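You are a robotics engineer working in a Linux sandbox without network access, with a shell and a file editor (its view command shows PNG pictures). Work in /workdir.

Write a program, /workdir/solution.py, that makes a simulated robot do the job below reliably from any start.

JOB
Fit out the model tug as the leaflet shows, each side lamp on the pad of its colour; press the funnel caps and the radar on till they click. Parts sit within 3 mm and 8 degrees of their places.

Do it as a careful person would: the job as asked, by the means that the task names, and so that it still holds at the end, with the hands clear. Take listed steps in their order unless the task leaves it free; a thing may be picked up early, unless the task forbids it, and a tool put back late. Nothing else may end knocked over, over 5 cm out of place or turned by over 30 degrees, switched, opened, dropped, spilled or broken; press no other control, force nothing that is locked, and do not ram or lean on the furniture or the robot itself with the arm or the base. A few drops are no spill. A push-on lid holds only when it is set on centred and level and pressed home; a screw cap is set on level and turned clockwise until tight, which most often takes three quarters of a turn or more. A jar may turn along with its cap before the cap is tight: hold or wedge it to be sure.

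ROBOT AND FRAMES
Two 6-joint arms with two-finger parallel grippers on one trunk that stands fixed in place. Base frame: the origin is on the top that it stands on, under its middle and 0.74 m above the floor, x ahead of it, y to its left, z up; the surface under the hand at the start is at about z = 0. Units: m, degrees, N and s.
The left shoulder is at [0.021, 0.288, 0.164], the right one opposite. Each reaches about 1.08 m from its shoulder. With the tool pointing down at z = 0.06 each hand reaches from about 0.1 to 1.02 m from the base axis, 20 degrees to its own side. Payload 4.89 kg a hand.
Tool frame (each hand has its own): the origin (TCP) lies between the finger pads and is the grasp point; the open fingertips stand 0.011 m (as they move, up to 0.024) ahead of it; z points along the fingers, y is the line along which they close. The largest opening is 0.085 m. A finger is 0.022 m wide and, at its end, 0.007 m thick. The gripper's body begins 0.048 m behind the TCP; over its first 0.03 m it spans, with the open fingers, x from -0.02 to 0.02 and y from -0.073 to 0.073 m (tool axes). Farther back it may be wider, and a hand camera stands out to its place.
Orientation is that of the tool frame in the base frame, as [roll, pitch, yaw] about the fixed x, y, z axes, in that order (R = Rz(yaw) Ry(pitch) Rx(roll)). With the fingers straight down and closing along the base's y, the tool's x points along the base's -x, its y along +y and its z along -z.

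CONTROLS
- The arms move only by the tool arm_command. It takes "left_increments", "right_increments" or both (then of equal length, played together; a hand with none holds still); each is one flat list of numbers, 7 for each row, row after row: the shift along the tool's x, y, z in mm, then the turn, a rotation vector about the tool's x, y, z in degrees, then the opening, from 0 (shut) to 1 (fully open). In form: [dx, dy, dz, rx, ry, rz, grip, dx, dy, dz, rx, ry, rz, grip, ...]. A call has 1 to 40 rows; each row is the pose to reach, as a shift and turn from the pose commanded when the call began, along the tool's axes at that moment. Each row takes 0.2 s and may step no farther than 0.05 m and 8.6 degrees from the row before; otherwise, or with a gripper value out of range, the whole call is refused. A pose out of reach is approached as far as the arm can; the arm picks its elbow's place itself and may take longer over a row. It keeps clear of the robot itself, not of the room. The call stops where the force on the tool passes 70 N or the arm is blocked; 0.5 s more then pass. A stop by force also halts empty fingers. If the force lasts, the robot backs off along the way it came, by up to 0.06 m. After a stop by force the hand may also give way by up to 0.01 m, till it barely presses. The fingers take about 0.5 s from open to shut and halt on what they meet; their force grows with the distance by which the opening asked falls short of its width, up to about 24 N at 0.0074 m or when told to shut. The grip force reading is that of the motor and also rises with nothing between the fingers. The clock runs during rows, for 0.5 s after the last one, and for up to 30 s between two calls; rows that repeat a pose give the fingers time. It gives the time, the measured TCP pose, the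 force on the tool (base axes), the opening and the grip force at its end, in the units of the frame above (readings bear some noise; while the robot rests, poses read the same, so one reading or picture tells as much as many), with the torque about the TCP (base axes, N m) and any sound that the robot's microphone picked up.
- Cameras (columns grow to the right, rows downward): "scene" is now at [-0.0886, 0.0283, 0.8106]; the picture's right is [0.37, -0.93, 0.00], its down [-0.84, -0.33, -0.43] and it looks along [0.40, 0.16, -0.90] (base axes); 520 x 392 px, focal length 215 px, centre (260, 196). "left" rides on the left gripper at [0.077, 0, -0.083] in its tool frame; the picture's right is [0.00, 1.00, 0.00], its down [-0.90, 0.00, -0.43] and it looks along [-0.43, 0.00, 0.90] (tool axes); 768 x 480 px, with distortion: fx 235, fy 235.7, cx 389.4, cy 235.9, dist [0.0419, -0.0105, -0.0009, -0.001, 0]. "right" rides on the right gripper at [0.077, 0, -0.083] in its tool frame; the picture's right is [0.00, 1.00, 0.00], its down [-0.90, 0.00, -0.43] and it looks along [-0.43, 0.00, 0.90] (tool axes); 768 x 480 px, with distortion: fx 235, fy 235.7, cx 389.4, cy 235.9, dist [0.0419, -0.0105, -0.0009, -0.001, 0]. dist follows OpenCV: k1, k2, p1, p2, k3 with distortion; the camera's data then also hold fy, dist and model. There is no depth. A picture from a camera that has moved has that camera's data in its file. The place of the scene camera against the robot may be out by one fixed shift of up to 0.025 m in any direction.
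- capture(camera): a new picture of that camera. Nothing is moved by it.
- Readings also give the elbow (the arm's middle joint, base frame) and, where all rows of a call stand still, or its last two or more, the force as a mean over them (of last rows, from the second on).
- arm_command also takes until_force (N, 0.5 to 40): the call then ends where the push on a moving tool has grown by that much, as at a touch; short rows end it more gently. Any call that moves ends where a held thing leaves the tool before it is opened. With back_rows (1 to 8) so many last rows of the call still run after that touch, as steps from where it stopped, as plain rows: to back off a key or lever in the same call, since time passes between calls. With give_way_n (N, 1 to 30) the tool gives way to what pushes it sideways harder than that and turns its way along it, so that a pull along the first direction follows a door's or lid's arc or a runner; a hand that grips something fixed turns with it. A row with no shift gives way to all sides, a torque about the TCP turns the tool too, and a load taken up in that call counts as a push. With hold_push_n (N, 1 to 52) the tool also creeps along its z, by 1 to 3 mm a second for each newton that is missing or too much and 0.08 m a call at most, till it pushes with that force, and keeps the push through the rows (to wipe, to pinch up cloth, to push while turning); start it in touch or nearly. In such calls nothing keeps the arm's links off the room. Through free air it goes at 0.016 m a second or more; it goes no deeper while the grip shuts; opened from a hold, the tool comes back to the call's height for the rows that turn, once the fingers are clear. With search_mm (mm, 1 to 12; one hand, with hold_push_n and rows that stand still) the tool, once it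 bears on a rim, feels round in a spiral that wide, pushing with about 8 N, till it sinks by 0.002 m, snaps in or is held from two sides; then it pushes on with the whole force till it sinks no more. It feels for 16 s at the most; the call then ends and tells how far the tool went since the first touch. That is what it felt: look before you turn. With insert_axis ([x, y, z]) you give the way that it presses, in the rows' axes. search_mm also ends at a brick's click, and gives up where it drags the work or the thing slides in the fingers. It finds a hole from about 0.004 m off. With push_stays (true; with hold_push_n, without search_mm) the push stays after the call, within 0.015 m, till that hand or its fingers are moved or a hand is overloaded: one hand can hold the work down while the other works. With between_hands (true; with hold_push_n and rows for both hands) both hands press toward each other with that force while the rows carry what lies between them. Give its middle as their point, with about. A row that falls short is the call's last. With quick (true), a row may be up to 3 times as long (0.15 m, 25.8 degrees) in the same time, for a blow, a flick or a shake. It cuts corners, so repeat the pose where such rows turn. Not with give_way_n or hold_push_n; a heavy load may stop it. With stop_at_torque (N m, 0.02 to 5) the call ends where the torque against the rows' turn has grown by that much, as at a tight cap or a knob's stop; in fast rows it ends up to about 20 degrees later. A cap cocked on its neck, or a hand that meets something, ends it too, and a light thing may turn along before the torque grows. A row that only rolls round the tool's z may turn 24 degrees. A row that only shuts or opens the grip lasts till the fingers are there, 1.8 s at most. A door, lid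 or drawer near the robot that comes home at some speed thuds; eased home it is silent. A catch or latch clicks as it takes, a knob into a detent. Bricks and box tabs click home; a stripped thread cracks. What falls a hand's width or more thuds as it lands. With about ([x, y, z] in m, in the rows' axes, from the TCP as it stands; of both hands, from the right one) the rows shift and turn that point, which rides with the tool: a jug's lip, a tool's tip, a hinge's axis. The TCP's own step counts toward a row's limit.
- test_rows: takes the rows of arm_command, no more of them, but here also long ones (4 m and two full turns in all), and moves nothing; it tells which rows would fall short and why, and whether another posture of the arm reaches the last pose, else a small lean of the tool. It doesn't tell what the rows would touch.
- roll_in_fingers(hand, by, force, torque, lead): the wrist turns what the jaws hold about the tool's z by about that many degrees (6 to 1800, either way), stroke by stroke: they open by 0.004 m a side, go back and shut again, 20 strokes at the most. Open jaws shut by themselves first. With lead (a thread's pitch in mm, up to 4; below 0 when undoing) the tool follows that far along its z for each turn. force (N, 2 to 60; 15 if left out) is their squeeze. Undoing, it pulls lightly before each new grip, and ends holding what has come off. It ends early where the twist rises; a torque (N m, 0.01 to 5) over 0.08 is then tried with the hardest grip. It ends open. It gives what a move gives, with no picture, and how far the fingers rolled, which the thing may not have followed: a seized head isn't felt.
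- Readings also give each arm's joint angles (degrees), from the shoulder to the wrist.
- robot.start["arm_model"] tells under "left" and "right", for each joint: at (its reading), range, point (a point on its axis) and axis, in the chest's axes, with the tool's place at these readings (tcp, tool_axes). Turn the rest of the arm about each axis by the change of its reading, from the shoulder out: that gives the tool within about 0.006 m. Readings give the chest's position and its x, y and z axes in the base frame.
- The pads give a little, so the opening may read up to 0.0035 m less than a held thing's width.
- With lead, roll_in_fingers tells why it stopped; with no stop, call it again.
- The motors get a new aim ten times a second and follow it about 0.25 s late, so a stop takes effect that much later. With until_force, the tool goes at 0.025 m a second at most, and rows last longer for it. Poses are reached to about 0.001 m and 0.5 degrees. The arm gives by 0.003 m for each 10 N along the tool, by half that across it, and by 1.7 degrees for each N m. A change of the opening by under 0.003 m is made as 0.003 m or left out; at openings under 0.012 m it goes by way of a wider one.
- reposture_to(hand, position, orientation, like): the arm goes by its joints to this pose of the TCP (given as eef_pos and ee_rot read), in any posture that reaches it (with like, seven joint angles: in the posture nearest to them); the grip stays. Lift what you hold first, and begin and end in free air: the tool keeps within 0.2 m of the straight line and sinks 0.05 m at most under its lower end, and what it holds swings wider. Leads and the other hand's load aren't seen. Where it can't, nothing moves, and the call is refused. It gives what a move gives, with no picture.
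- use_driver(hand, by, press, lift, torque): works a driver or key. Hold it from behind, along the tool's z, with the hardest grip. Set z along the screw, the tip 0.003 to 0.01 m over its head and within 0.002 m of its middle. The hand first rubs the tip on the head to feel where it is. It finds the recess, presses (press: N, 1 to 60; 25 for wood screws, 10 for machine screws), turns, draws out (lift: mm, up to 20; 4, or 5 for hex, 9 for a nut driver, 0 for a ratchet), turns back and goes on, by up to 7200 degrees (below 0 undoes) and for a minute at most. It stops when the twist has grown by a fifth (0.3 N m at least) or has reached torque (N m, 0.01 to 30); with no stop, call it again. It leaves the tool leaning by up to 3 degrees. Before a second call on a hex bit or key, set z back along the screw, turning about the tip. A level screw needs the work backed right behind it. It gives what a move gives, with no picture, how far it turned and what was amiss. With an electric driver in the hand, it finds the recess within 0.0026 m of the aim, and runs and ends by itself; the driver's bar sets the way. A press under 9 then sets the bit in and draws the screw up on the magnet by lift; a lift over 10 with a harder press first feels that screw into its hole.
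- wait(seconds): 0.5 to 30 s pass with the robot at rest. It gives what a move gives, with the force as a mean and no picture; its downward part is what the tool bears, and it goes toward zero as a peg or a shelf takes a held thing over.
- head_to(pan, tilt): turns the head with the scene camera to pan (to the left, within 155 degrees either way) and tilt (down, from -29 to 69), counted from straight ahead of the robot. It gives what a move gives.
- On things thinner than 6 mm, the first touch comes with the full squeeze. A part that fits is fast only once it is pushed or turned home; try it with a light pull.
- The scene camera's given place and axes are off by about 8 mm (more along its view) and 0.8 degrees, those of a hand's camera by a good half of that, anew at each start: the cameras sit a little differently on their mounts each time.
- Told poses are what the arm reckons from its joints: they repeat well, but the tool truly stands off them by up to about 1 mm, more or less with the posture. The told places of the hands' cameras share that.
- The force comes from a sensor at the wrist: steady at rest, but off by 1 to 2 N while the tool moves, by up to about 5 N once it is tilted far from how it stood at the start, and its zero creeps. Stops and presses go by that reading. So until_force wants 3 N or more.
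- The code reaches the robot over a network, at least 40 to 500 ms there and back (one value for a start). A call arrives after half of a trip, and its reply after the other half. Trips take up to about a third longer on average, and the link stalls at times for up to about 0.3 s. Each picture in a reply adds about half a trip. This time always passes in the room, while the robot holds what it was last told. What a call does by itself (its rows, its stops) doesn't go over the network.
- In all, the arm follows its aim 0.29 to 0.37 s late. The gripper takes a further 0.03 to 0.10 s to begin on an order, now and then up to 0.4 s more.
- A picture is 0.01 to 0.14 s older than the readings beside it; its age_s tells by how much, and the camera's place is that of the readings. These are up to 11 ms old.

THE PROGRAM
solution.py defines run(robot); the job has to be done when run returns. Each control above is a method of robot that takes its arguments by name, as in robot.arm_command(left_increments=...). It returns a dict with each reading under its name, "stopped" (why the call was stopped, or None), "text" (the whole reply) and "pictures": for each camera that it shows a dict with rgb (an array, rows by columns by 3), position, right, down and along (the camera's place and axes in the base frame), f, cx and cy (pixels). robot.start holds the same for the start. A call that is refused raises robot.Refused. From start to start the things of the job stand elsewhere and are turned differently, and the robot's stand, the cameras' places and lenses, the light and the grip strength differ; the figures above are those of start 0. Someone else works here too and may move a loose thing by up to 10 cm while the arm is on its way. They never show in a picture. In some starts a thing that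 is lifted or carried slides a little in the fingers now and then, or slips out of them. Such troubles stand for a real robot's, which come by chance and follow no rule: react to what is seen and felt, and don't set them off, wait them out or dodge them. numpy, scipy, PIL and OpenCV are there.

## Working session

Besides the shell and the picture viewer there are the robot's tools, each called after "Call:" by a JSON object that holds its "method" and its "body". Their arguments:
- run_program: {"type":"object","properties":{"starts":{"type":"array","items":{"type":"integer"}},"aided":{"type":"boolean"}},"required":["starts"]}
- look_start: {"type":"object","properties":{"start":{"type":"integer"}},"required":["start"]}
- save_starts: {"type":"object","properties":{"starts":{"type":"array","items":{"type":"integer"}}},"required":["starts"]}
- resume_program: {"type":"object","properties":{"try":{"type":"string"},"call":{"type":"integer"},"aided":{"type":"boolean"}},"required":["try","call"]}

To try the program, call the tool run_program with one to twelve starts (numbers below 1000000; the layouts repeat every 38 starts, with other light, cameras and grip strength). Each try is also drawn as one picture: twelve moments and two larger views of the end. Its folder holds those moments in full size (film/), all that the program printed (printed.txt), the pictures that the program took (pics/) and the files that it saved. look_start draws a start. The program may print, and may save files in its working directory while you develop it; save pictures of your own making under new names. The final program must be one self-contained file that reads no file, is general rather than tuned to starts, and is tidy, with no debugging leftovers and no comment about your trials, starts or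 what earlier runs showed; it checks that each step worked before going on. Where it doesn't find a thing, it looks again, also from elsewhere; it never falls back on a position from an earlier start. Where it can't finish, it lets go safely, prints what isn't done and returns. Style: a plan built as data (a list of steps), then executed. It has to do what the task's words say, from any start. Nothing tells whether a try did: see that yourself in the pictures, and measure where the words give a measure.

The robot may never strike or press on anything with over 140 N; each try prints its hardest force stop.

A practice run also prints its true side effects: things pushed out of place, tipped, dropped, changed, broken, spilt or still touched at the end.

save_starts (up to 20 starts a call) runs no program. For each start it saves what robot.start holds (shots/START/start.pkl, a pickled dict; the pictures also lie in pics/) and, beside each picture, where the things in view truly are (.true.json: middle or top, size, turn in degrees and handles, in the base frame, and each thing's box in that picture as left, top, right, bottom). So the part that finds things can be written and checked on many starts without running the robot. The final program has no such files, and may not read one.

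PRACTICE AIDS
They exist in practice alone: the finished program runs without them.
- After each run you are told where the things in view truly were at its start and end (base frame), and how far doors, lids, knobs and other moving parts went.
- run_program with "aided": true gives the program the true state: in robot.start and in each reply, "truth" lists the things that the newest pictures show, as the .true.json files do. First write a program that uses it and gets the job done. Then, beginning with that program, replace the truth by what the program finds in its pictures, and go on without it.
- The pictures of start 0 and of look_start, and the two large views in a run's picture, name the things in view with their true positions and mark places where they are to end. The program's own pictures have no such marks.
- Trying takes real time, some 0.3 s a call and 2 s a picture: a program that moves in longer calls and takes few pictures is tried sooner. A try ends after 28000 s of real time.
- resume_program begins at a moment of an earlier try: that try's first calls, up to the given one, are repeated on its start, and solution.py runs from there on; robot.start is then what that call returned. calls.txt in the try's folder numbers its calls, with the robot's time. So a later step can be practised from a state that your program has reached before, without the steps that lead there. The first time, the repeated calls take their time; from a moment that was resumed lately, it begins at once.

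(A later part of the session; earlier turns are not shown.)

```bash
cd /workdir; sed -n 335,385p runs/026_start279/log.txt | cut -c1-220; echo ======; sed -n 295,335p runs/026_start281/log.txt | cut -c1-220
```

```text
572 1135s width 38.70 37.60 [0.0 2.3 5.8]
573 1135s settled 0.24 [-0.5 -0.1 -0.0] [1.2 -0.8 -1.3]
577 1144s SLID 0.20 0.34 [1.0 0.1 -10.0 -0.6 3.6 0.4]
581 1154s move radar final left at [ 333. -173.    9.] w38 tilt0 lean0>0 sure=True cost0.3
583 1156s confirm 1.30 1.10 [-1.2 0.4 8.9 0.2 0.2 0.6]
585 1158s confirm 1.27 1.10 [0.2 0.0 -0.0 -0.0 0.0 0.0]
587 1162s at grasp [0.7 1.2 0.8 -0.2 0.2 -0.0] [0.7 0.9 1.4]
588 1164s width 38.40 37.60 [0.5 0.8 1.5]
589 1164s settled 0.24 [-0.9 0.3 -0.1] [-1.8 -1.3 2.0]
592 1170s held 0.35 0.38 [-0.3 -0.2 -0.2 -0.8 -1.0 -0.2]
592 1170s hull 0.23 [-0.3 -0.2 -0.1 -0.0 -0.0 0.1]
594 1173s held 0.38 0.39 [-0.2 -0.0 -0.3 -0.5 -0.4 0.1]
594 1173s hull 0.22 [0.3 -0.3 0.6 -0.1 -0.0 -0.0]
595 1175s lined up [0.4 -0.4 12.1]
597 1179s lowered [-0.0 0.4 5.6]
599 1180s held 0.38 0.38 [-0.2 0.0 -0.1 -0.1 -0.8 0.5]
599 1180s hull 0.22 [-0.1 -0.4 -0.1 -0.1 0.0 0.1]
600 1182s lined up [0.9 0.4 12.0]
602 1186s lowered [0.1 -0.1 5.6]
603 1204s searched [0.5 -2.8 5.1] []
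606 1206s held 0.37 0.40 [-0.3 0.2 -0.1 0.3 -0.7 0.8]
606 1206s hull 0.23 [-0.2 0.5 -0.2 -0.0 -0.1 -0.0]
607 1208s lined up [-0.5 -0.4 11.8]
609 1212s lowered [-0.1 -0.9 5.7]
610 1230s searched [-0.9 -0.9 5.3] []
612 1232s TROUBLE the radar does not go onto its peg
616 1238s held 0.30 0.35 [-0.3 0.0 0.1 0.1 2.9 0.7]
627 1264s FIND HULL 0.32 [0.4 0.4 -0.3 0.1 -0.1 0.0]
627 1264s hull 0.22 [-0.0 0.0 -0.0 0.0 0.0 -0.0]
627 1264s move radar final left at [ 355. -134.   17.] w38 tilt0 lean0>0 sure=True cost0.1
631 1281s confirm 1.31 1.10 [1.7 0.1 1.4 -0.3 0.3 1.5]
633 1283s confirm 1.32 1.10 [-0.0 -0.2 -0.0 0.0 0.0 -0.0]
635 1287s at grasp [0.6 -0.7 -0.1 -0.2 0.1 -0.0] [0.8 1.6 2.0]
636 1289s width 38.00 37.60 [0.6 1.3 1.9]
637 1289s settled 0.27 [-0.9 -0.5 -0.2] [0.9 -1.4 -1.3]
641 1297s held 0.28 0.40 [-0.4 0.1 -0.9 0.2 -4.7 0.2]
641 1297s hull 0.26 [-0.6 0.3 0.2 0.1 0.1 -0.0]
643 1300s held 0.28 0.38 [-0.3 -0.0 -1.0 0.2 -3.8 0.1]
643 1300s hull 0.27 [0.1 0.3 -0.5 0.0 0.0 -0.1]
644 1302s lined up [-0.0 -0.5 11.8]
646 1307s lowered [-0.1 -0.5 0.8]
649 1310s hull 0.25 [0.2 0.1 0.5 -0.0 -0.1 -0.0]
649 1310s sits radar 0.78 0.30 [-0.1 -0.1 0.1 0.3 -0.4 -1.2] [152.2 90.7 23.5 14.5]
653 1325s REPLY stopped in row 21 (left hand): the force on the tool changed by as much as was asked; the commanded pose now lies on the row's line, as far along as the tool got ['heard: snap', "stopped in row 21 (left h
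653 1325s pressed 32 [-0.5 0.1 0.1 -0.3 -0.5 -0.3] True
654 1326s STEP 19  cpu 210.89 MB 275
656 1328s hull 0.23 [0.7 -1.5 0.2 -0.3 0.0 0.1]
656 1328s sits radar 1.17 0.39 [-0.2 -0.1 -0.1 -0.1 0.9 -1.3] [210.6 140.0 48.2 29.6]
658 1332s hull 0.23 [-0.7 0.6 -0.1 0.1 0.1 -0.2]
658 1332s sits red lamp 0.77 0.28 [-0.1 0.1 0.3 0.0 -0.0 -0.0] []
660 1335s hull 0.23 [0.5 -0.3 0.0 -0.1 -0.1 0.0]
======
476 1023s settled 0.37 [-0.9 -0.2 -0.4] [-0.7 -0.2 -0.2]
479 1030s held 0.16 0.17 [0.1 0.1 -0.4 -0.1 -0.2 -0.1]
479 1030s hull 0.27 [0.1 0.1 0.1 0.1 -0.0 0.0]
481 1034s held 0.22 0.21 [-0.1 0.1 -0.3 -0.0 -0.1 -0.0]
481 1034s hull 0.25 [-0.2 0.0 -0.4 0.1 -0.0 0.0]
482 1036s lined up [-0.6 -0.5 11.7]
484 1042s lowered [0.2 -0.0 0.1]
487 1046s hull 0.24 [0.1 -0.5 0.7 -0.1 -0.0 0.0]
487 1046s sits mast 0.79 0.23 [0.1 0.1 0.0 0.0 -0.0 -0.1] []
487 1046s STEP 18 radar cpu 126.66 MB 248
487 1046s move radar aside right at [387.  72.  16.] w38 tilt91 lean0>1 sure=False cost-0.2
493 1062s inspect radar 0.94 0.17 [-0.5 1.2 -0.1 1.1 1.0 -6.2] 89.74
493 1062s move radar aside right at [387.  73.  15.] w38 tilt90 lean0>0 sure=True cost-0.2
496 1071s confirm 1.27 0.94 [-0.0 0.1 -0.1 -0.2 -0.2 13.6]
498 1074s confirm 1.16 0.94 [0.1 -0.2 -0.1 -1.0 -0.2 3.6]
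500 1076s confirm 1.13 0.94 [0.0 0.0 -0.0 0.0 -0.1 0.2]
502 1081s TROUBLE the fingers met something on the way to the radar
503 1083s move radar aside right at [387.  73.  16.] w20 tilt90 lean0>0 sure=False cost-0.1
510 1103s inspect radar 0.99 0.21 [0.2 0.9 0.1 -1.3 -5.4 164.0] 91.06
510 1103s move radar aside right at [387.  73.  15.] w39 tilt91 lean0>1 sure=True cost0.0
514 1116s confirm 1.30 0.99 [-0.2 0.5 0.0 2.9 -0.2 13.1]
516 1119s confirm 1.15 0.99 [-0.2 0.3 0.1 0.8 -0.6 2.7]
518 1125s TROUBLE the fingers met something on the way to the radar
519 1127s move radar aside right at [387.  73.  16.] w20 tilt91 lean0>1 sure=False cost-0.1
525 1141s inspect radar 1.14 0.28 [-0.5 0.0 -0.0 -0.0 0.4 -0.4] 90.86
525 1141s move radar aside right at [387.  73.  16.] w20 tilt91 lean0>1 sure=True cost-0.3
528 1150s confirm 1.15 1.14 [-0.0 -0.0 0.0 0.0 0.2 0.5]
530 1155s at grasp [-1.2 0.4 0.8 0.2 -0.6 0.3] [0.4 -0.2 0.0]
531 1157s width 19.90 20.28 [0.6 0.0 -0.1]
532 1157s settled 0.18 [0.2 -0.2 0.1] [0.0 0.7 0.6]
535 1164s held 0.23 0.21 [0.4 0.1 0.2 0.3 -0.2 0.4]
539 1173s move radar aside right at [356. 125.  16.] w38 tilt90 lean43>47 sure=False cost2.1
545 1185s inspect radar 1.10 0.27 [0.6 -0.1 -0.3 0.9 2.4 179.3] 89.83
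545 1185s move radar aside right at [356. 125.  16.] w38 tilt90 lean43>47 sure=True cost2.3
548 1193s confirm 1.00 1.10 [0.2 -0.2 -0.0 -0.0 -0.2 0.7]
550 1198s at grasp [-0.5 0.3 0.2 -0.4 0.3 0.0] [-0.3 -1.5 -0.1]
551 1200s width 38.90 37.60 [-1.3 -1.5 2.5]
552 1200s settled 0.24 [-0.4 -0.0 -0.0] [-0.4 -0.4 0.4]
556 1209s held 0.28 0.38 [-1.0 0.2 -5.0 -0.6 -0.8 0.1]
560 1219s move radar final right at [354. 126.  18.] w38 tilt0 lean0>6 sure=True cost0.0
562 1222s confirm 1.26 1.10 [0.4 -0.3 -0.2 0.0 0.0 -0.1]
```

```bash
cd /workdir; sed -n 215,262p runs/026_start283/log.txt | cut -c1-220; echo ======; sed -n 280,310p runs/026_start285/log.txt | cut -c1-220
```

```text
346 715s lowered [0.6 -0.4 0.3]
349 718s hull 0.24 [-0.0 0.0 0.3 0.2 0.3 -0.0]
349 718s sits roof 1.08 0.32 [0.1 -0.1 0.1 -0.5 0.1 0.3] [205.0 91.1 110.9 104.5]
349 718s STEP 14 searchlight cpu 114.53 MB 247
349 718s move searchlight aside left at [ 175. -388.    7.] w15 tilt90 lean20>20 sure=False cost1.6
360 753s inspect searchlight 0.93 0.20 [-0.8 -0.6 -0.1 -1.1 1.7 1.1] 88.77
360 753s move searchlight aside left at [ 175. -387.    7.] w14 tilt89 lean24>23 sure=True cost1.8
363 762s confirm 0.99 0.93 [0.0 -0.1 0.2 0.5 -0.6 -0.7]
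365 767s at grasp [1.5 0.5 -1.4 -0.1 -0.0 -0.2] [-0.4 1.8 -0.6]
366 769s width 0.00 13.74 [-0.6 1.5 -0.4]
366 769s TROUBLE the fingers did not close on the searchlight as they should
368 772s move searchlight aside left at [ 175. -387.    6.] w14 tilt89 lean24>24 sure=False cost1.6
376 798s inspect searchlight 0.94 0.23 [15.8 1.1 3.9 -14.5 -17.7 88.4] 91.40
376 798s move searchlight aside left at [ 173. -399.    7.] w14 tilt91 lean20>21 sure=True cost2.5
378 808s REPLY None ["left hand out of reach, approached as far as the arm can: row 3 (row 3: the arm would meet the robot's body; short by 0.003 m and 5.0 degrees)"]
381 811s TROUBLE the arm fell short
381 811s move searchlight aside left at [ 173. -399.    7.] w15 tilt91 lean24>25 sure=True cost3.0
383 818s confirm 1.01 0.94 [-0.4 0.2 0.5 1.7 -1.2 0.5]
385 823s at grasp [0.9 0.5 -1.5 -0.0 -0.7 0.5] [-0.5 1.1 0.0]
386 825s width 0.00 14.78 [0.5 2.8 7.2]
386 825s TROUBLE the fingers did not close on the searchlight as they should
388 829s move searchlight aside left at [ 172. -399.    7.] w14 tilt93 lean24>26 sure=False cost2.6
397 856s inspect searchlight 0.91 0.25 [-0.1 -4.7 2.2 12.0 1.1 4.1] 90.90
397 856s move searchlight aside left at [ 169. -405.    7.] w14 tilt91 lean20>21 sure=True cost2.3
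400 868s confirm 1.06 0.91 [0.2 0.0 -0.1 -0.2 -1.1 -2.6]
402 873s at grasp [0.3 0.3 -0.9 0.1 -0.4 0.7] [0.1 1.3 -0.2]
403 875s width 13.90 14.40 [0.2 1.1 0.5]
404 875s settled 0.17 [-0.2 0.0 -0.0] [0.2 0.9 -0.0]
408 883s held 0.21 0.27 [-0.4 0.3 0.1 0.3 -0.4 0.1]
412 892s move searchlight aside left at [ 375. -145.   15.] w14 tilt90 lean35>55 sure=False cost2.9
418 902s inspect searchlight 0.87 0.16 [0.2 -0.6 0.7 2.6 -0.8 -0.2] 90.44
418 902s move searchlight aside left at [ 376. -146.   15.] w14 tilt90 lean35>55 sure=True cost2.8
421 910s confirm 0.76 0.87 [0.2 -0.2 -0.1 -0.8 -0.7 -4.8]
423 912s confirm 0.81 0.87 [-0.2 -0.1 0.0 -0.2 0.1 -1.5]
425 917s at grasp [-0.7 -0.3 -1.3 0.4 -0.0 -0.0] [0.4 -0.7 4.4]
426 919s width 13.90 14.00 [1.7 -2.0 3.1]
427 919s settled 0.12 [-0.2 -0.0 -0.0] [-0.1 -0.5 0.1]
431 927s held 0.24 0.24 [-0.2 -0.1 -0.7 -0.3 0.3 -0.2]
435 937s move searchlight final left at [ 375. -145.   22.] w14 tilt0 lean12>12 sure=True cost0.1
438 945s confirm 1.03 0.87 [-0.2 -0.2 -0.7 0.2 -0.1 -3.6]
440 947s confirm 1.02 0.87 [0.0 -0.1 0.0 -0.0 0.0 0.0]
442 952s at grasp [-0.5 -0.0 0.2 0.2 0.2 -0.1] [1.4 -0.6 1.0]
443 953s width 13.90 14.00 [1.4 -0.5 1.0]
444 953s settled 0.15 [0.1 -0.1 -0.0] [-0.1 -1.1 -0.1]
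447 959s held 0.17 0.18 [-0.4 -0.0 -0.9 -0.1 -1.4 -0.1]
447 959s hull 0.23 [0.4 0.9 -0.4 0.1 0.1 0.1]
449 962s held 0.14 0.13 [-0.3 -0.0 -1.0 0.1 -2.9 -0.0]
449 962s hull 0.24 [-0.4 0.2 0.4 -0.0 0.2 -0.0]
======
443 824s held 0.11 0.07 [0.0 -0.0 -1.8 -0.7 6.8 -0.0]
443 824s hull 0.20 [-0.1 0.2 -0.6 0.1 0.2 -0.1]
444 826s lined up [-0.7 0.1 11.9]
446 831s lowered [0.5 -0.7 0.6]
449 835s hull 0.21 [0.4 -0.2 0.3 0.0 -0.1 0.2]
449 835s sits mast 0.90 0.25 [0.1 -0.4 -0.3 -0.2 0.2 1.8] []
449 835s STEP 18 radar cpu 132.78 MB 248
449 835s move radar aside left at [ 485. -269.    9.] w38 tilt78 lean43>35 sure=False cost2.7
455 848s inspect radar 1.07 0.23 [0.2 -0.4 0.1 -1.3 -3.0 -0.7] 75.19
455 848s move radar aside left at [ 485. -268.    9.] w38 tilt75 lean40>35 sure=True cost1.8
462 865s confirm 0.91 1.07 [-2.0 -0.7 -0.9 1.0 10.7 0.7]
464 867s confirm 0.93 1.07 [1.2 0.9 0.1 1.0 2.2 -10.8]
466 869s confirm 0.87 1.07 [-0.3 -0.1 -0.2 -0.6 1.8 -1.4]
467 872s TROUBLE the fingers met something on the way to the radar
468 874s move radar aside left at [ 487. -268.    7.] w20 tilt90 lean0>0 sure=False cost0.8
474 887s inspect radar 1.07 0.34 [0.4 -0.7 0.2 0.3 -0.1 -180.0] 89.71
474 887s move radar aside left at [ 486. -267.    7.] w21 tilt90 lean0>0 sure=True cost0.8
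477 895s confirm 1.12 1.07 [-0.0 -0.0 0.0 0.2 0.2 0.0]
479 900s at grasp [0.3 -1.0 -0.2 0.1 0.2 0.1] [0.6 -0.3 0.0]
480 902s width 20.00 20.51 [0.5 -0.3 0.0]
481 902s settled 0.19 [-0.7 -0.0 -0.1] [-0.6 -1.1 0.4]
484 907s held 0.15 0.20 [0.1 -0.1 0.0 1.0 -0.5 1.4]
488 916s move radar aside left at [ 354. -175.   15.] w38 tilt90 lean35>55 sure=False cost2.9
495 930s inspect radar 1.21 0.35 [0.5 0.9 -0.9 0.9 0.8 0.4] 89.77
495 930s move radar aside left at [ 354. -174.   15.] w38 tilt90 lean35>55 sure=True cost2.4
499 941s confirm 1.04 1.21 [0.1 0.0 0.0 0.0 0.6 -0.5]
501 946s at grasp [-0.1 0.4 -0.1 -0.0 0.1 0.2] [0.7 0.4 1.6]
502 948s width 38.90 37.60 [0.6 0.4 1.8]
503 948s settled 0.27 [-0.5 -0.1 -0.1] [-0.8 -0.2 1.2]
507 956s held 0.31 0.31 [-0.1 0.1 -0.1 -0.2 0.5 -0.1]
511 965s move radar final left at [ 354. -175.   18.] w38 tilt0 lean0>3 sure=True cost0.2
```

```bash
cd /workdir; cat src/i_moves.py src/k_hand.py src/j_plan.py
```

```text
# ---------------------------------------------------------------- choosing grasps

@dataclass(frozen=True)
class Grip:
    """Pads that close along the part's y, turned by one of the yaws, on a point, and reach past it by depth; in mm.

    They stay above the floor, a height in the part's frame."""
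    yaws: tuple
    width: float
    point: tuple
    depth: float
    penalty: float = 0
    floor: float = 0


def by_pegs(top, *places):
    return [Grip(ANY, 6, (x, y, top + 5.5), 4, 2 + np.hypot(x, y) / 20, top + 0.5) for x, y in places]


ANY, ACROSS, ALONG = tuple(range(0, 360, 15)), (0, 180), (90, 270)
GRIPS = {
    "bollard": [Grip(ANY, 15.8, (0, 0, 18), 14)],
    "capstan": [Grip(ANY, 22, (0, 0, 22), 16)],
    "work boat": [Grip(ALONG, 24, (0, y, 9), 7, abs(y) / 10) for y in (0, 10, -10, 19, -19)],
    "winch": [Grip(ACROSS, 42, (0, 0, 7), 5), Grip(ALONG, 28, (0, 0, 7), 5)],
    "deckhouse": [Grip(ACROSS, 58, (x, 0, 16), 12, abs(x) / 25) for x in (0, 25, -25)],
    "funnel": [Grip(ANY, 22, (0, 0, 24), 12)],
    "wheelhouse": [Grip(ACROSS, 46, (-2, 0, 16), 12), Grip(ALONG, 49, (0.5, 0, 16), 12, 0.5)],
    "funnel cap": [Grip(ANY, 22.8, (0, 0, 7), 5.5)],
    "roof": [Grip(ACROSS, 58, (-2, 0, 7), 5.5), Grip(ALONG, 62, (1, 0, 7), 5.5, 0.5)],
    "searchlight": [Grip(ACROSS, 14, (0, 0, 17), 12), Grip(ALONG, 14, (0, 0, 17), 12, 1)],
    "red lamp": [Grip(ANY, 12.8, (0, 0, 11), 7)],
    "green lamp": [Grip(ANY, 12.8, (0, 0, 11), 7)],
    "mast": [Grip(ANY, 17.3, (0, 0, 9), 6), Grip(ANY, 18.2, (0, 0, 53.5), 9, 2)],
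    "radar": [Grip(ACROSS, 37.6, (0, 0, 16.5), 10), Grip(ALONG, 16, (0, 0, 7), 5.5, 0.5)],
}
# Grips that serve only to fetch a part out of a corner or to stand it up.
SPARE_GRIPS = {"deckhouse": by_pegs(27.8, (16, 0), (42, 0), (-38, 15), (-38, -15)), "wheelhouse": by_pegs(29.8, (12, 0), (-12, 0)),
               "roof": by_pegs(11.8, (21, 0), (-19, 0), (0, 21), (0, -21)), "work boat": [Grip(ACROSS, 66, (0, 0, 11), 7, 3)],
               "funnel cap": [Grip(ANY, 22.8, (0, 0, 10), 5.5, 1.5)],
               **{lamp: [Grip(ANY, 12.8, (0, 0, z), 6, 1) for z in (13, 15)] for lamp in ("red lamp", "green lamp")}}
LET_GO, TIP_ROOM = 0.007, 0.0011
TIGHT = 4  # a move that costs more than this has little room
# Leans of the tool against a part's axis, to fit it and to stand it up.
FITTING, RIGHTING = (0, 12, -12, 25, -25), (-35, -28, -20, 33, 40, 47, 55, 62, 70)


@dataclass(frozen=True)
class Move:
    """How a hand takes a part, by which way it comes and leaves, and where it sets the part down."""
    hand: str
    part: Body
    tool: np.ndarray  # in the part's frame
    width: float
    opening: float = WIDEST
    way: np.ndarray = None
    goal: np.ndarray = None
    final: bool = False
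    cost: float = 0


def cheapest(options, *stages):
    """The lowest total cost among (cost, option) pairs and its option. Each stage adds to the cost and fills the option in."""
    heap = sorted((cost, k, 0, option) for k, (cost, option) in enumerate(options) if cost < np.inf)
    while heap:
        cost, k, done, option = heapq.heappop(heap)
        if done == len(stages):
            return cost + 0.1 * done, option
        extra, option = stages[done](option)
        if extra < np.inf:
            heapq.heappush(heap, (cost + extra - 0.1, k, done + 1, option))
    return np.inf, None


def standoff(part, T):
    """How far from a part at the pose T a hand stops to look, with its fingers clear of it."""
    return max(0.055, np.ptp(apply(T, part.shape.corners)[:, 2]) + 0.02)


def corridor(T, way):
    return [shifted(T, way * share) for share in (0, 0.2, 0.5, 1)]


def at_rest(shape, rotation):
    """The pose in which a shape, so turned, rests on the origin."""
    return pose(-rotation @ shape.centre * (1, 1, 0) - UP * (shape.corners @ rotation[2]).min(), rotation)


def finger_corners(*openings):
    return np.vstack([hand_boxes(round(opening, 3))[2][:FINGER_CORNERS] for opening in openings])


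def pinch(points):
    """Where pads, their tips at z = 0, meet these points: middle, width and how askew; None if they would slide off."""
    wide, inner = (points[(np.abs(points[:, 0]) < 0.0105 - margin) & (points[:, 2] < -margin)] for margin in (0, 0.002))
    if len(inner) < 10 or max(wide[:, 1].max() - inner[:, 1].max(), inner[:, 1].min() - wide[:, 1].min()) > 0.0008:
        return None
    low, high = wide[:, 1].min(), wide[:, 1].max()
    one, other = (wide[np.abs(wide[:, 1] - side) < 0.0005][:, ::2] for side in (low, high))
    return ((low + high) / 2, high - low, cKDTree(one).query(other)[0].min() / (high - low)) if 0.008 < high - low < 0.075 else None


class Planner:
    def __init__(self, world, active, refused):
        self.world, self.active, self.refused = world, active, refused
        self.spaces = {hand: Space(world, side) for hand, side in SIDES.items()}
        self.grounds = [world.ground(aboard) for aboard in (False, True)]

    def posture_cost(self, hand, T):
        """More for a leaning tool, a wound wrist or a stretched arm; infinite out of reach and where a move went wrong before."""
        q = joints_for(T, SIDES[hand])
        if q is None or any(hand == name and distance(T, other) < 0.015 and twist(T, other) < 10 for name, other in self.refused):
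            return np.inf
        return ((180 - tilt(T)) / 50) ** 2 + (q[5] / 220) ** 4 + max(0, 1 - q[2] / 70) + max(0, 3 - q[2] / 10)

    def heights(self, part, points):
        """How far sets of points are above the ground on which the part lies, with some room for the mat's edge."""
        ground = np.maximum(self.grounds[bool(part.centre[2] > ABOARD)](points), self.world.floor(points, 0.002))
        return (points[..., 2] - ground).min(axis=-1)

    def grasps(self, part, grips, leans):
        """(cost, tool in the part's frame, width) for these grips, each as deep as the floor allows."""
        level = heading(part.pose[2, :3])
        for grip in grips:
            width, depths, yaws = grip.width * MM, np.arange(grip.depth, 2.9, -0.5), np.add(grip.yaws, level * (part.name in ROUND))
            if tilt(part.pose) > 45:
                yaws = [yaw for yaw in (level, level + 180) if np.abs(wrap(yaws - yaw)).min() < 20]
            for yaw, lean in itertools.product(yaws, leans):
                centred = tool_down(np.array(grip.point) * MM, yaw, lean)
                asides = (0,) if lean == 0 else (0, 4, -4, 7.5, -7.5) if grip.floor else (0, 4, -4)
                for aside in asides if (part.pose @ centred)[2, 2] < -0.3 else ():
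                    shifts = np.c_[np.full(len(depths), aside), 0 * depths, depths - fingertip_z(width) / MM] * MM
                    corners = apply(centred, finger_corners(width) + shifts[:, None])
                    free = np.minimum(corners[..., 2].min(axis=1) - grip.floor * MM, self.heights(part, apply(part.pose, corners))) > TIP_ROOM
                    if free.any():
                        cost = grip.penalty + 0.05 * abs(aside) + 4 * (1 / depths[free.argmax()] - 1 / grip.depth)
                        yield cost, centred @ pose(shifts[free.argmax()]), width

    def pinches(self, part):
        """(cost, tool in the part's frame, width) for any pinch from above that will hold, for a part that none of its grips can take."""
        surface, reach = np.r_[part.shape.skin[:, :3], part.shape.edges[:, :3]], min(0.7 * part.shape.radius, 0.016)
        yaws = np.add(ANY, heading(self.world.mat.pose[:3, 0]))
        for yaw, lean, roll, aside in itertools.product(yaws, (0, 20, -20, 38), (0, 14, -14), np.linspace(-reach, reach, 7)):
            centred = tool_down(part.centre, yaw, lean, roll) @ pose((aside, 0, 0))
            points = apply(inverse(centred) @ part.pose, surface)
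            points = points[np.abs(points[:, 0]) < 0.011]
            for depth in np.arange(0.008, points[:, 2].min(initial=0) + 0.003, -0.0012):
                if contact := pinch(points - (0, 0, depth)):
                    middle, width, askew = contact
                    T = centred @ pose((0, middle, depth - fingertip_z(width)))
                    if askew < 0.3 and self.heights(part, apply(T, finger_corners(width, width + 0.01))) > TIP_ROOM:
                        yield 4 * askew + np.hypot(aside, middle) / reach - 100 * depth, inverse(part.pose) @ T, width
                        break

    def move(self, part, grasps, goals, level=None):
        """The cheapest move with one of the grasps to one of the (cost, pose) goals, or None. Level is that of a seat."""
        foot, settings = apply(part.pose, part.shape.corners)[:, 2].min(), {}
        occupied, vacated = ({hand: Space(self.world, side, *state) for hand, side in SIDES.items()}
                             for state in ((None, foot if foot > 0.03 else None), (part, level)))

        def taking(move):
            T = part.pose @ move.tool
            ways = standoff(part, part.pose) * unit(np.array([UP - T[:3, 1] * T[2, 1], -T[:3, 2]]))
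            choices = itertools.product(np.minimum(move.width + np.array([0.018, 0.01]), WIDEST), ways)
            return cheapest([(0.1 * k, replace(move, opening=opening, way=way)) for k, (opening, way) in enumerate(choices)],
                            lambda choice: (occupied[choice.hand].cost(corridor(T, choice.way), choice.opening), choice))

        def setting(move):
            def clearance(T):
                return vacated[move.hand].cost(corridor(T, UP * standoff(part, T @ inverse(move.tool))), move.width + LET_GO), T

            spun = part.name in ROUND and tilt(goals[0][1]) < 45
            tool = turn("z", -heading(move.tool[:3, 1])) @ move.tool if spun else move.tool
            key = move.hand, move.width, tuple(tool.round(5).ravel())
            if key not in settings:
                settings[key] = cheapest([(cost + self.posture_cost(move.hand, goal @ tool), goal @ tool) for cost, goal in goals], clearance)
            cost, end = settings[key]
            return cost, None if end is None else replace(move, goal=end @ inverse(move.tool), final=level is not None)

        def leaving(move):
            space, held = vacated[move.hand], Body(part.name, part.shape, inverse(move.tool), rides=True)
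            return 0 if space.route(shifted(part.pose @ move.tool, move.way), space.middle, move.opening, held) else np.inf, move

        total, move = cheapest([(cost + self.posture_cost(hand, part.pose @ tool) + 0.3 * (hand != self.active), Move(hand, part, tool, width))
                                for cost, tool, width in grasps for hand in SIDES], taking, setting, leaving)
        return move and replace(move, cost=total)

    def free_places(self, part):
        """(cost, pose) for some spots on the mat with room all round, the roomiest and nearest, at the turns that fit."""
        spots = apply(self.world.mat.pose, [T[:3, 3] for T in grid(range(-100, 101, 20), range(-340, 341, 20), (MAT_HEIGHT / MM,))])
        space, halves = Space(self.world, 1, part), np.ptp(part.shape.corners, axis=0) * (0.5, 0.5, 2)
        room = np.minimum(cKDTree(space.points[:, :2]).query(spots[:, :2])[0], space.room_gaps(spots) - 0.03) - halves[:2].min()
        costs = 0.04 / np.maximum(room, 0.001) + 2 * np.linalg.norm(spots - part.centre, axis=1) + 5 * spots[:, 1] ** 2
        chosen = []
        for k in np.argsort(costs):
            if all(np.linalg.norm(spots[k] - other) > 0.05 for _, other in chosen):
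                chosen.append((costs[k], spots[k]))
        places = [(cost - chosen[0][0], pose(spot, rot("z", spin))) for cost, spot in chosen[:10] for spin in ANY[::2]]
        gaps = [box_gap(apply(inverse(T), space.points), part.shape.centre, halves) for _, T in places]
        return [(cost + 2 * (1 - gap / FAR), T) for (cost, T), gap in zip(places, gaps)
                if gap > 0.006 and self.world.off_mat(apply(T, part.shape.corners)).max() < 0]

    def onto(self, part, seat):
        """The move of a standing part straight to its seat."""
        spins = ANY if part.name in ROUND else ACROSS if part.name in TWO_WAY else (0,)
        grasps = self.grasps(part, GRIPS[part.name], FITTING) if tilt(part.pose) < 45 else []
        return self.move(part, grasps, [(0, seat @ turn("z", spin)) for spin in spins], seat[2, 3])

    def stand_up(self, part):
        """The move that stands the part upright on a free spot."""
        grips = GRIPS[part.name] + SPARE_GRIPS.get(part.name, [])
        return self.move(part, self.grasps(part, grips, FITTING + RIGHTING), self.free_places(part))

    def unload(self, hand, tool, held):
        """Where a hand can set down what it holds: standing if it is held so, else as it hangs."""
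        part, space = replace(held, pose=tool @ held.pose), self.spaces[hand]
        resting = np.eye(4) if tilt(part.pose) < 45 else at_rest(part.shape, part.pose[:3, :3])
        goals = [(cost + self.posture_cost(hand, T @ resting @ inverse(held.pose)), T @ resting) for cost, T in self.free_places(part)]
        return cheapest(goals, lambda goal: (min(9, space.cost(corridor(goal @ inverse(held.pose), 0.05 * UP), WIDEST / 2)), goal))[1]

    def shift(self, part):
        """The move that brings the part to a free spot, standing or lying level, and turned so that a hand can go on from there."""
        axis, standing = part.pose[:3, 2], tilt(part.pose) < 45
        flat = rot("z", 180 - heading(axis)) @ part.pose[:3, :3]
        resting = at_rest(part.shape, np.eye(3) if standing else turn_onto(flat[:, 2], np.array([-1.0, 0, 0])) @ flat)
        next_grasp = tool_down((0, 0, 0.025), 0, 0 if standing else -28)
        goals = [(cost + min(self.posture_cost(hand, place @ next_grasp) + space.cost([place @ next_grasp], 0.04)
                             for hand, space in self.spaces.items()), place @ resting) for cost, place in self.free_places(part)]
        return self.move(part, self.pinches(part), goals)

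    def press(self, part, top):
        """The hand and the tool pose with which shut fingertips touch the top of a fitted part."""
        options = []
        for hand, yaw, lean in itertools.product(SIDES, ANY, FITTING):
            attitude = part.pose[:3, :3] @ tool_down((0, 0, 0), yaw, lean)[:3, :3]
            T = pose(top - attitude @ (0.008 * np.tanh(-10 * part.pose[:3, 2] @ attitude[:, 0]), 0, fingertip_z(0)), attitude)
            options.append((self.posture_cost(hand, T) + abs(lean) / 12 + 0.5 * (hand != self.active), (hand, T)))
        spaces = {hand: Space(self.world, side, part) for hand, side in SIDES.items()}
        return cheapest(options, lambda option: (min(9, spaces[option[0]].cost(corridor(option[1], 0.04 * UP), 0)), option))[1]

    def rescue(self, due):
        """The move that fetches out a part which the growing tug would shut in before its turn, or None."""
        for part, planning in itertools.product(self.world.loose, (Planner.stand_up, Planner.shift)):
            if part.name != due and not part.can_wait:
                later = planning(Planner(self.world.at_turn_of(part), self.active, []), part)
                now = None if later and later.cost < TIGHT else planning(self, part)
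                if now and (later is None or now.cost < later.cost - 1.5):
                    return now
                part.can_wait = later is not None
        return None

    def next_move(self, parts, seat):
        """The next move toward getting one of these like parts onto the seat, be it only to clear a neighbour away; or None."""
        parts = sorted(parts, key=lambda part: tilt(part.pose) / 30 - SIDES.get(self.active, 0) * part.centre[1])
        neighbours = [other for other in self.world.loose if other not in parts and
                      any(np.linalg.norm(other.centre - part.centre) < other.shape.radius + part.shape.radius + 0.04 for part in parts)]
        moves = itertools.chain((self.onto(part, seat) for part in parts),
                                *(map(planning, group) for group in (parts, neighbours) for planning in (self.stand_up, self.shift)))
        return next(filter(None, moves), None)


# ---------------------------------------------------------------- driving a hand

class Trouble(Exception):
    """Something went otherwise than planned."""


class Obstructed(Trouble):
    """The hand can't go, or take hold, where it was meant to."""


class Failure(Trouble):
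    """All that was tried for a part has come to nothing."""


class Hand:
    """One arm with its gripper and camera. Tool is its measured pose, aim the one last commanded."""

    def __init__(self, robot, name):
        self.robot, self.name, self.side = robot, name, SIDES[name]
        self.opening, self.held, self.clicked = WIDEST, None, False
        self.note(robot.start)
        self.aim, self.camera = self.tool, Camera(robot.start["pictures"][name], self.tool)

    def note(self, reply):
        position, angles, self.width = (reply[f"{self.name}_{key}"] for key in ("eef_pos", "ee_rot", "grip_width"))
        self.force = np.array(reply[f"{self.name}_contact_force"])  #dev
        self.tool = pose(position, Rotation.from_euler("xyz", angles, degrees=True).as_matrix())
        self.clicked |= any(line.startswith("heard") and ("snap" in line or "click" in line) for line in reply["text"].splitlines())

    def send(self, poses, **options):
        """One command, with a row for each tool pose. Returns why it was cut short, if it was."""
        rows = [[*D[:3, 3] / MM, *np.degrees(rotvec(D[:3, :3])), self.opening / WIDEST] for D in inverse(self.aim) @ poses]
        try:
            reply = self.robot.arm_command(**{f"{self.name}_increments": np.ravel(rows).tolist()}, **options)
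        except self.robot.Refused as refusal:
            raise Obstructed(f"a move was refused: {refusal}") from None
        self.note(reply)
        cut = reply["stopped"] or ("the arm fell short" if "out of reach" in reply["text"] else "")
        self.aim = self.tool if cut or "hold_push_n" in options else rigid(poses[-1])
        if "left the tool" in cut:
            raise Trouble("the part slipped out of the fingers")
        return cut

    def play(self, path):
        """Moves through tool poses in free air. If it is stopped, it goes a little way back."""
        way = [self.aim, *path]
        for first in range(0, len(path), 20):
            if cut := self.send(path[first:first + 20]):
                reached = int(np.argmin([distance(T, self.tool) + twist(T, self.tool) / 300 for T in way[:first + 21]]))
                for T in way[max(0, reached - 3):reached + 1][::-1]:
                    self.send(self.rows_to(T))
                raise Obstructed(cut)
        if distance(self.tool, path[-1]) > 0.0025 or twist(self.tool, path[-1]) > 1.5:
            self.aim = self.tool
            self.send(self.rows_to(path[-1]) + path[-1:])

    def rows_to(self, goal, step=0.03):
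        count = min(int(max(distance(self.aim, goal) / step, twist(self.aim, goal) / 6)) + 1, 39)
        return [between(self.aim, goal, (k + 1) / count) for k in range(count)]

    def line(self, goal, step=0.03):
        self.play(self.rows_to(goal, step) + [goal])

    def feel(self, goal, force, step=MM):
        """Moves straight toward a tool pose till the push has grown by this force. Returns whether it did."""
        cut = self.send(self.rows_to(goal, step), until_force=force)
        if cut and "as was asked" not in cut:
            raise Obstructed(cut)
        return bool(cut)

    def set_opening(self, opening):
        self.opening = min(opening, WIDEST)
        self.send([self.aim] * 2)

    def look(self):
        picture = self.robot.capture(camera=self.name)["pictures"][self.name]
        riders = [Body("hand", hand_shape(round(self.width, 3)), np.eye(4), rides=True), *filter(None, [self.held])]
        return View(self.camera.straighten(picture["rgb"]), self.camera, self.tool, riders)


# ---------------------------------------------------------------- the plan

@dataclass(frozen=True)
class Step:
    """A part, the seat of its foot in the hull's frame (mm), whether it has to click, and the colour of its pad."""
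    part: str
    seat: tuple
    click: bool = False
    pad: str = None

    @property
    def place(self):
        return pose(np.array(self.seat) * MM)


# In the leaflet's order.
PLAN = [
    Step("bollard", (-148, 22, 66)), Step("bollard", (-148, -22, 66)),
    Step("bollard", (108, 27, 66)), Step("bollard", (108, -27, 66)), Step("capstan", (140, 0, 66)),
    Step("work boat", (-112, 0, 66)), Step("winch", (-66, 0, 66)),
    Step("deckhouse", (22, 0, 66)),
    Step("funnel", (-16, 15, 93.8)), Step("funnel", (-16, -15, 93.8)), Step("wheelhouse", (51, 0, 93.8)),
    Step("funnel cap", (-16, 15, 133.5), click=True), Step("funnel cap", (-16, -15, 133.5), click=True), Step("roof", (51, 0, 123.6)),
    Step("searchlight", (72, 0, 135.4)),
    Step("green lamp", (51, -21, 135.5), pad="green"), Step("red lamp", (51, 21, 135.5), pad="red"),
    Step("mast", (32, 0, 135.4)),
    Step("radar", (32, 0, 190.4), click=True),
]
```

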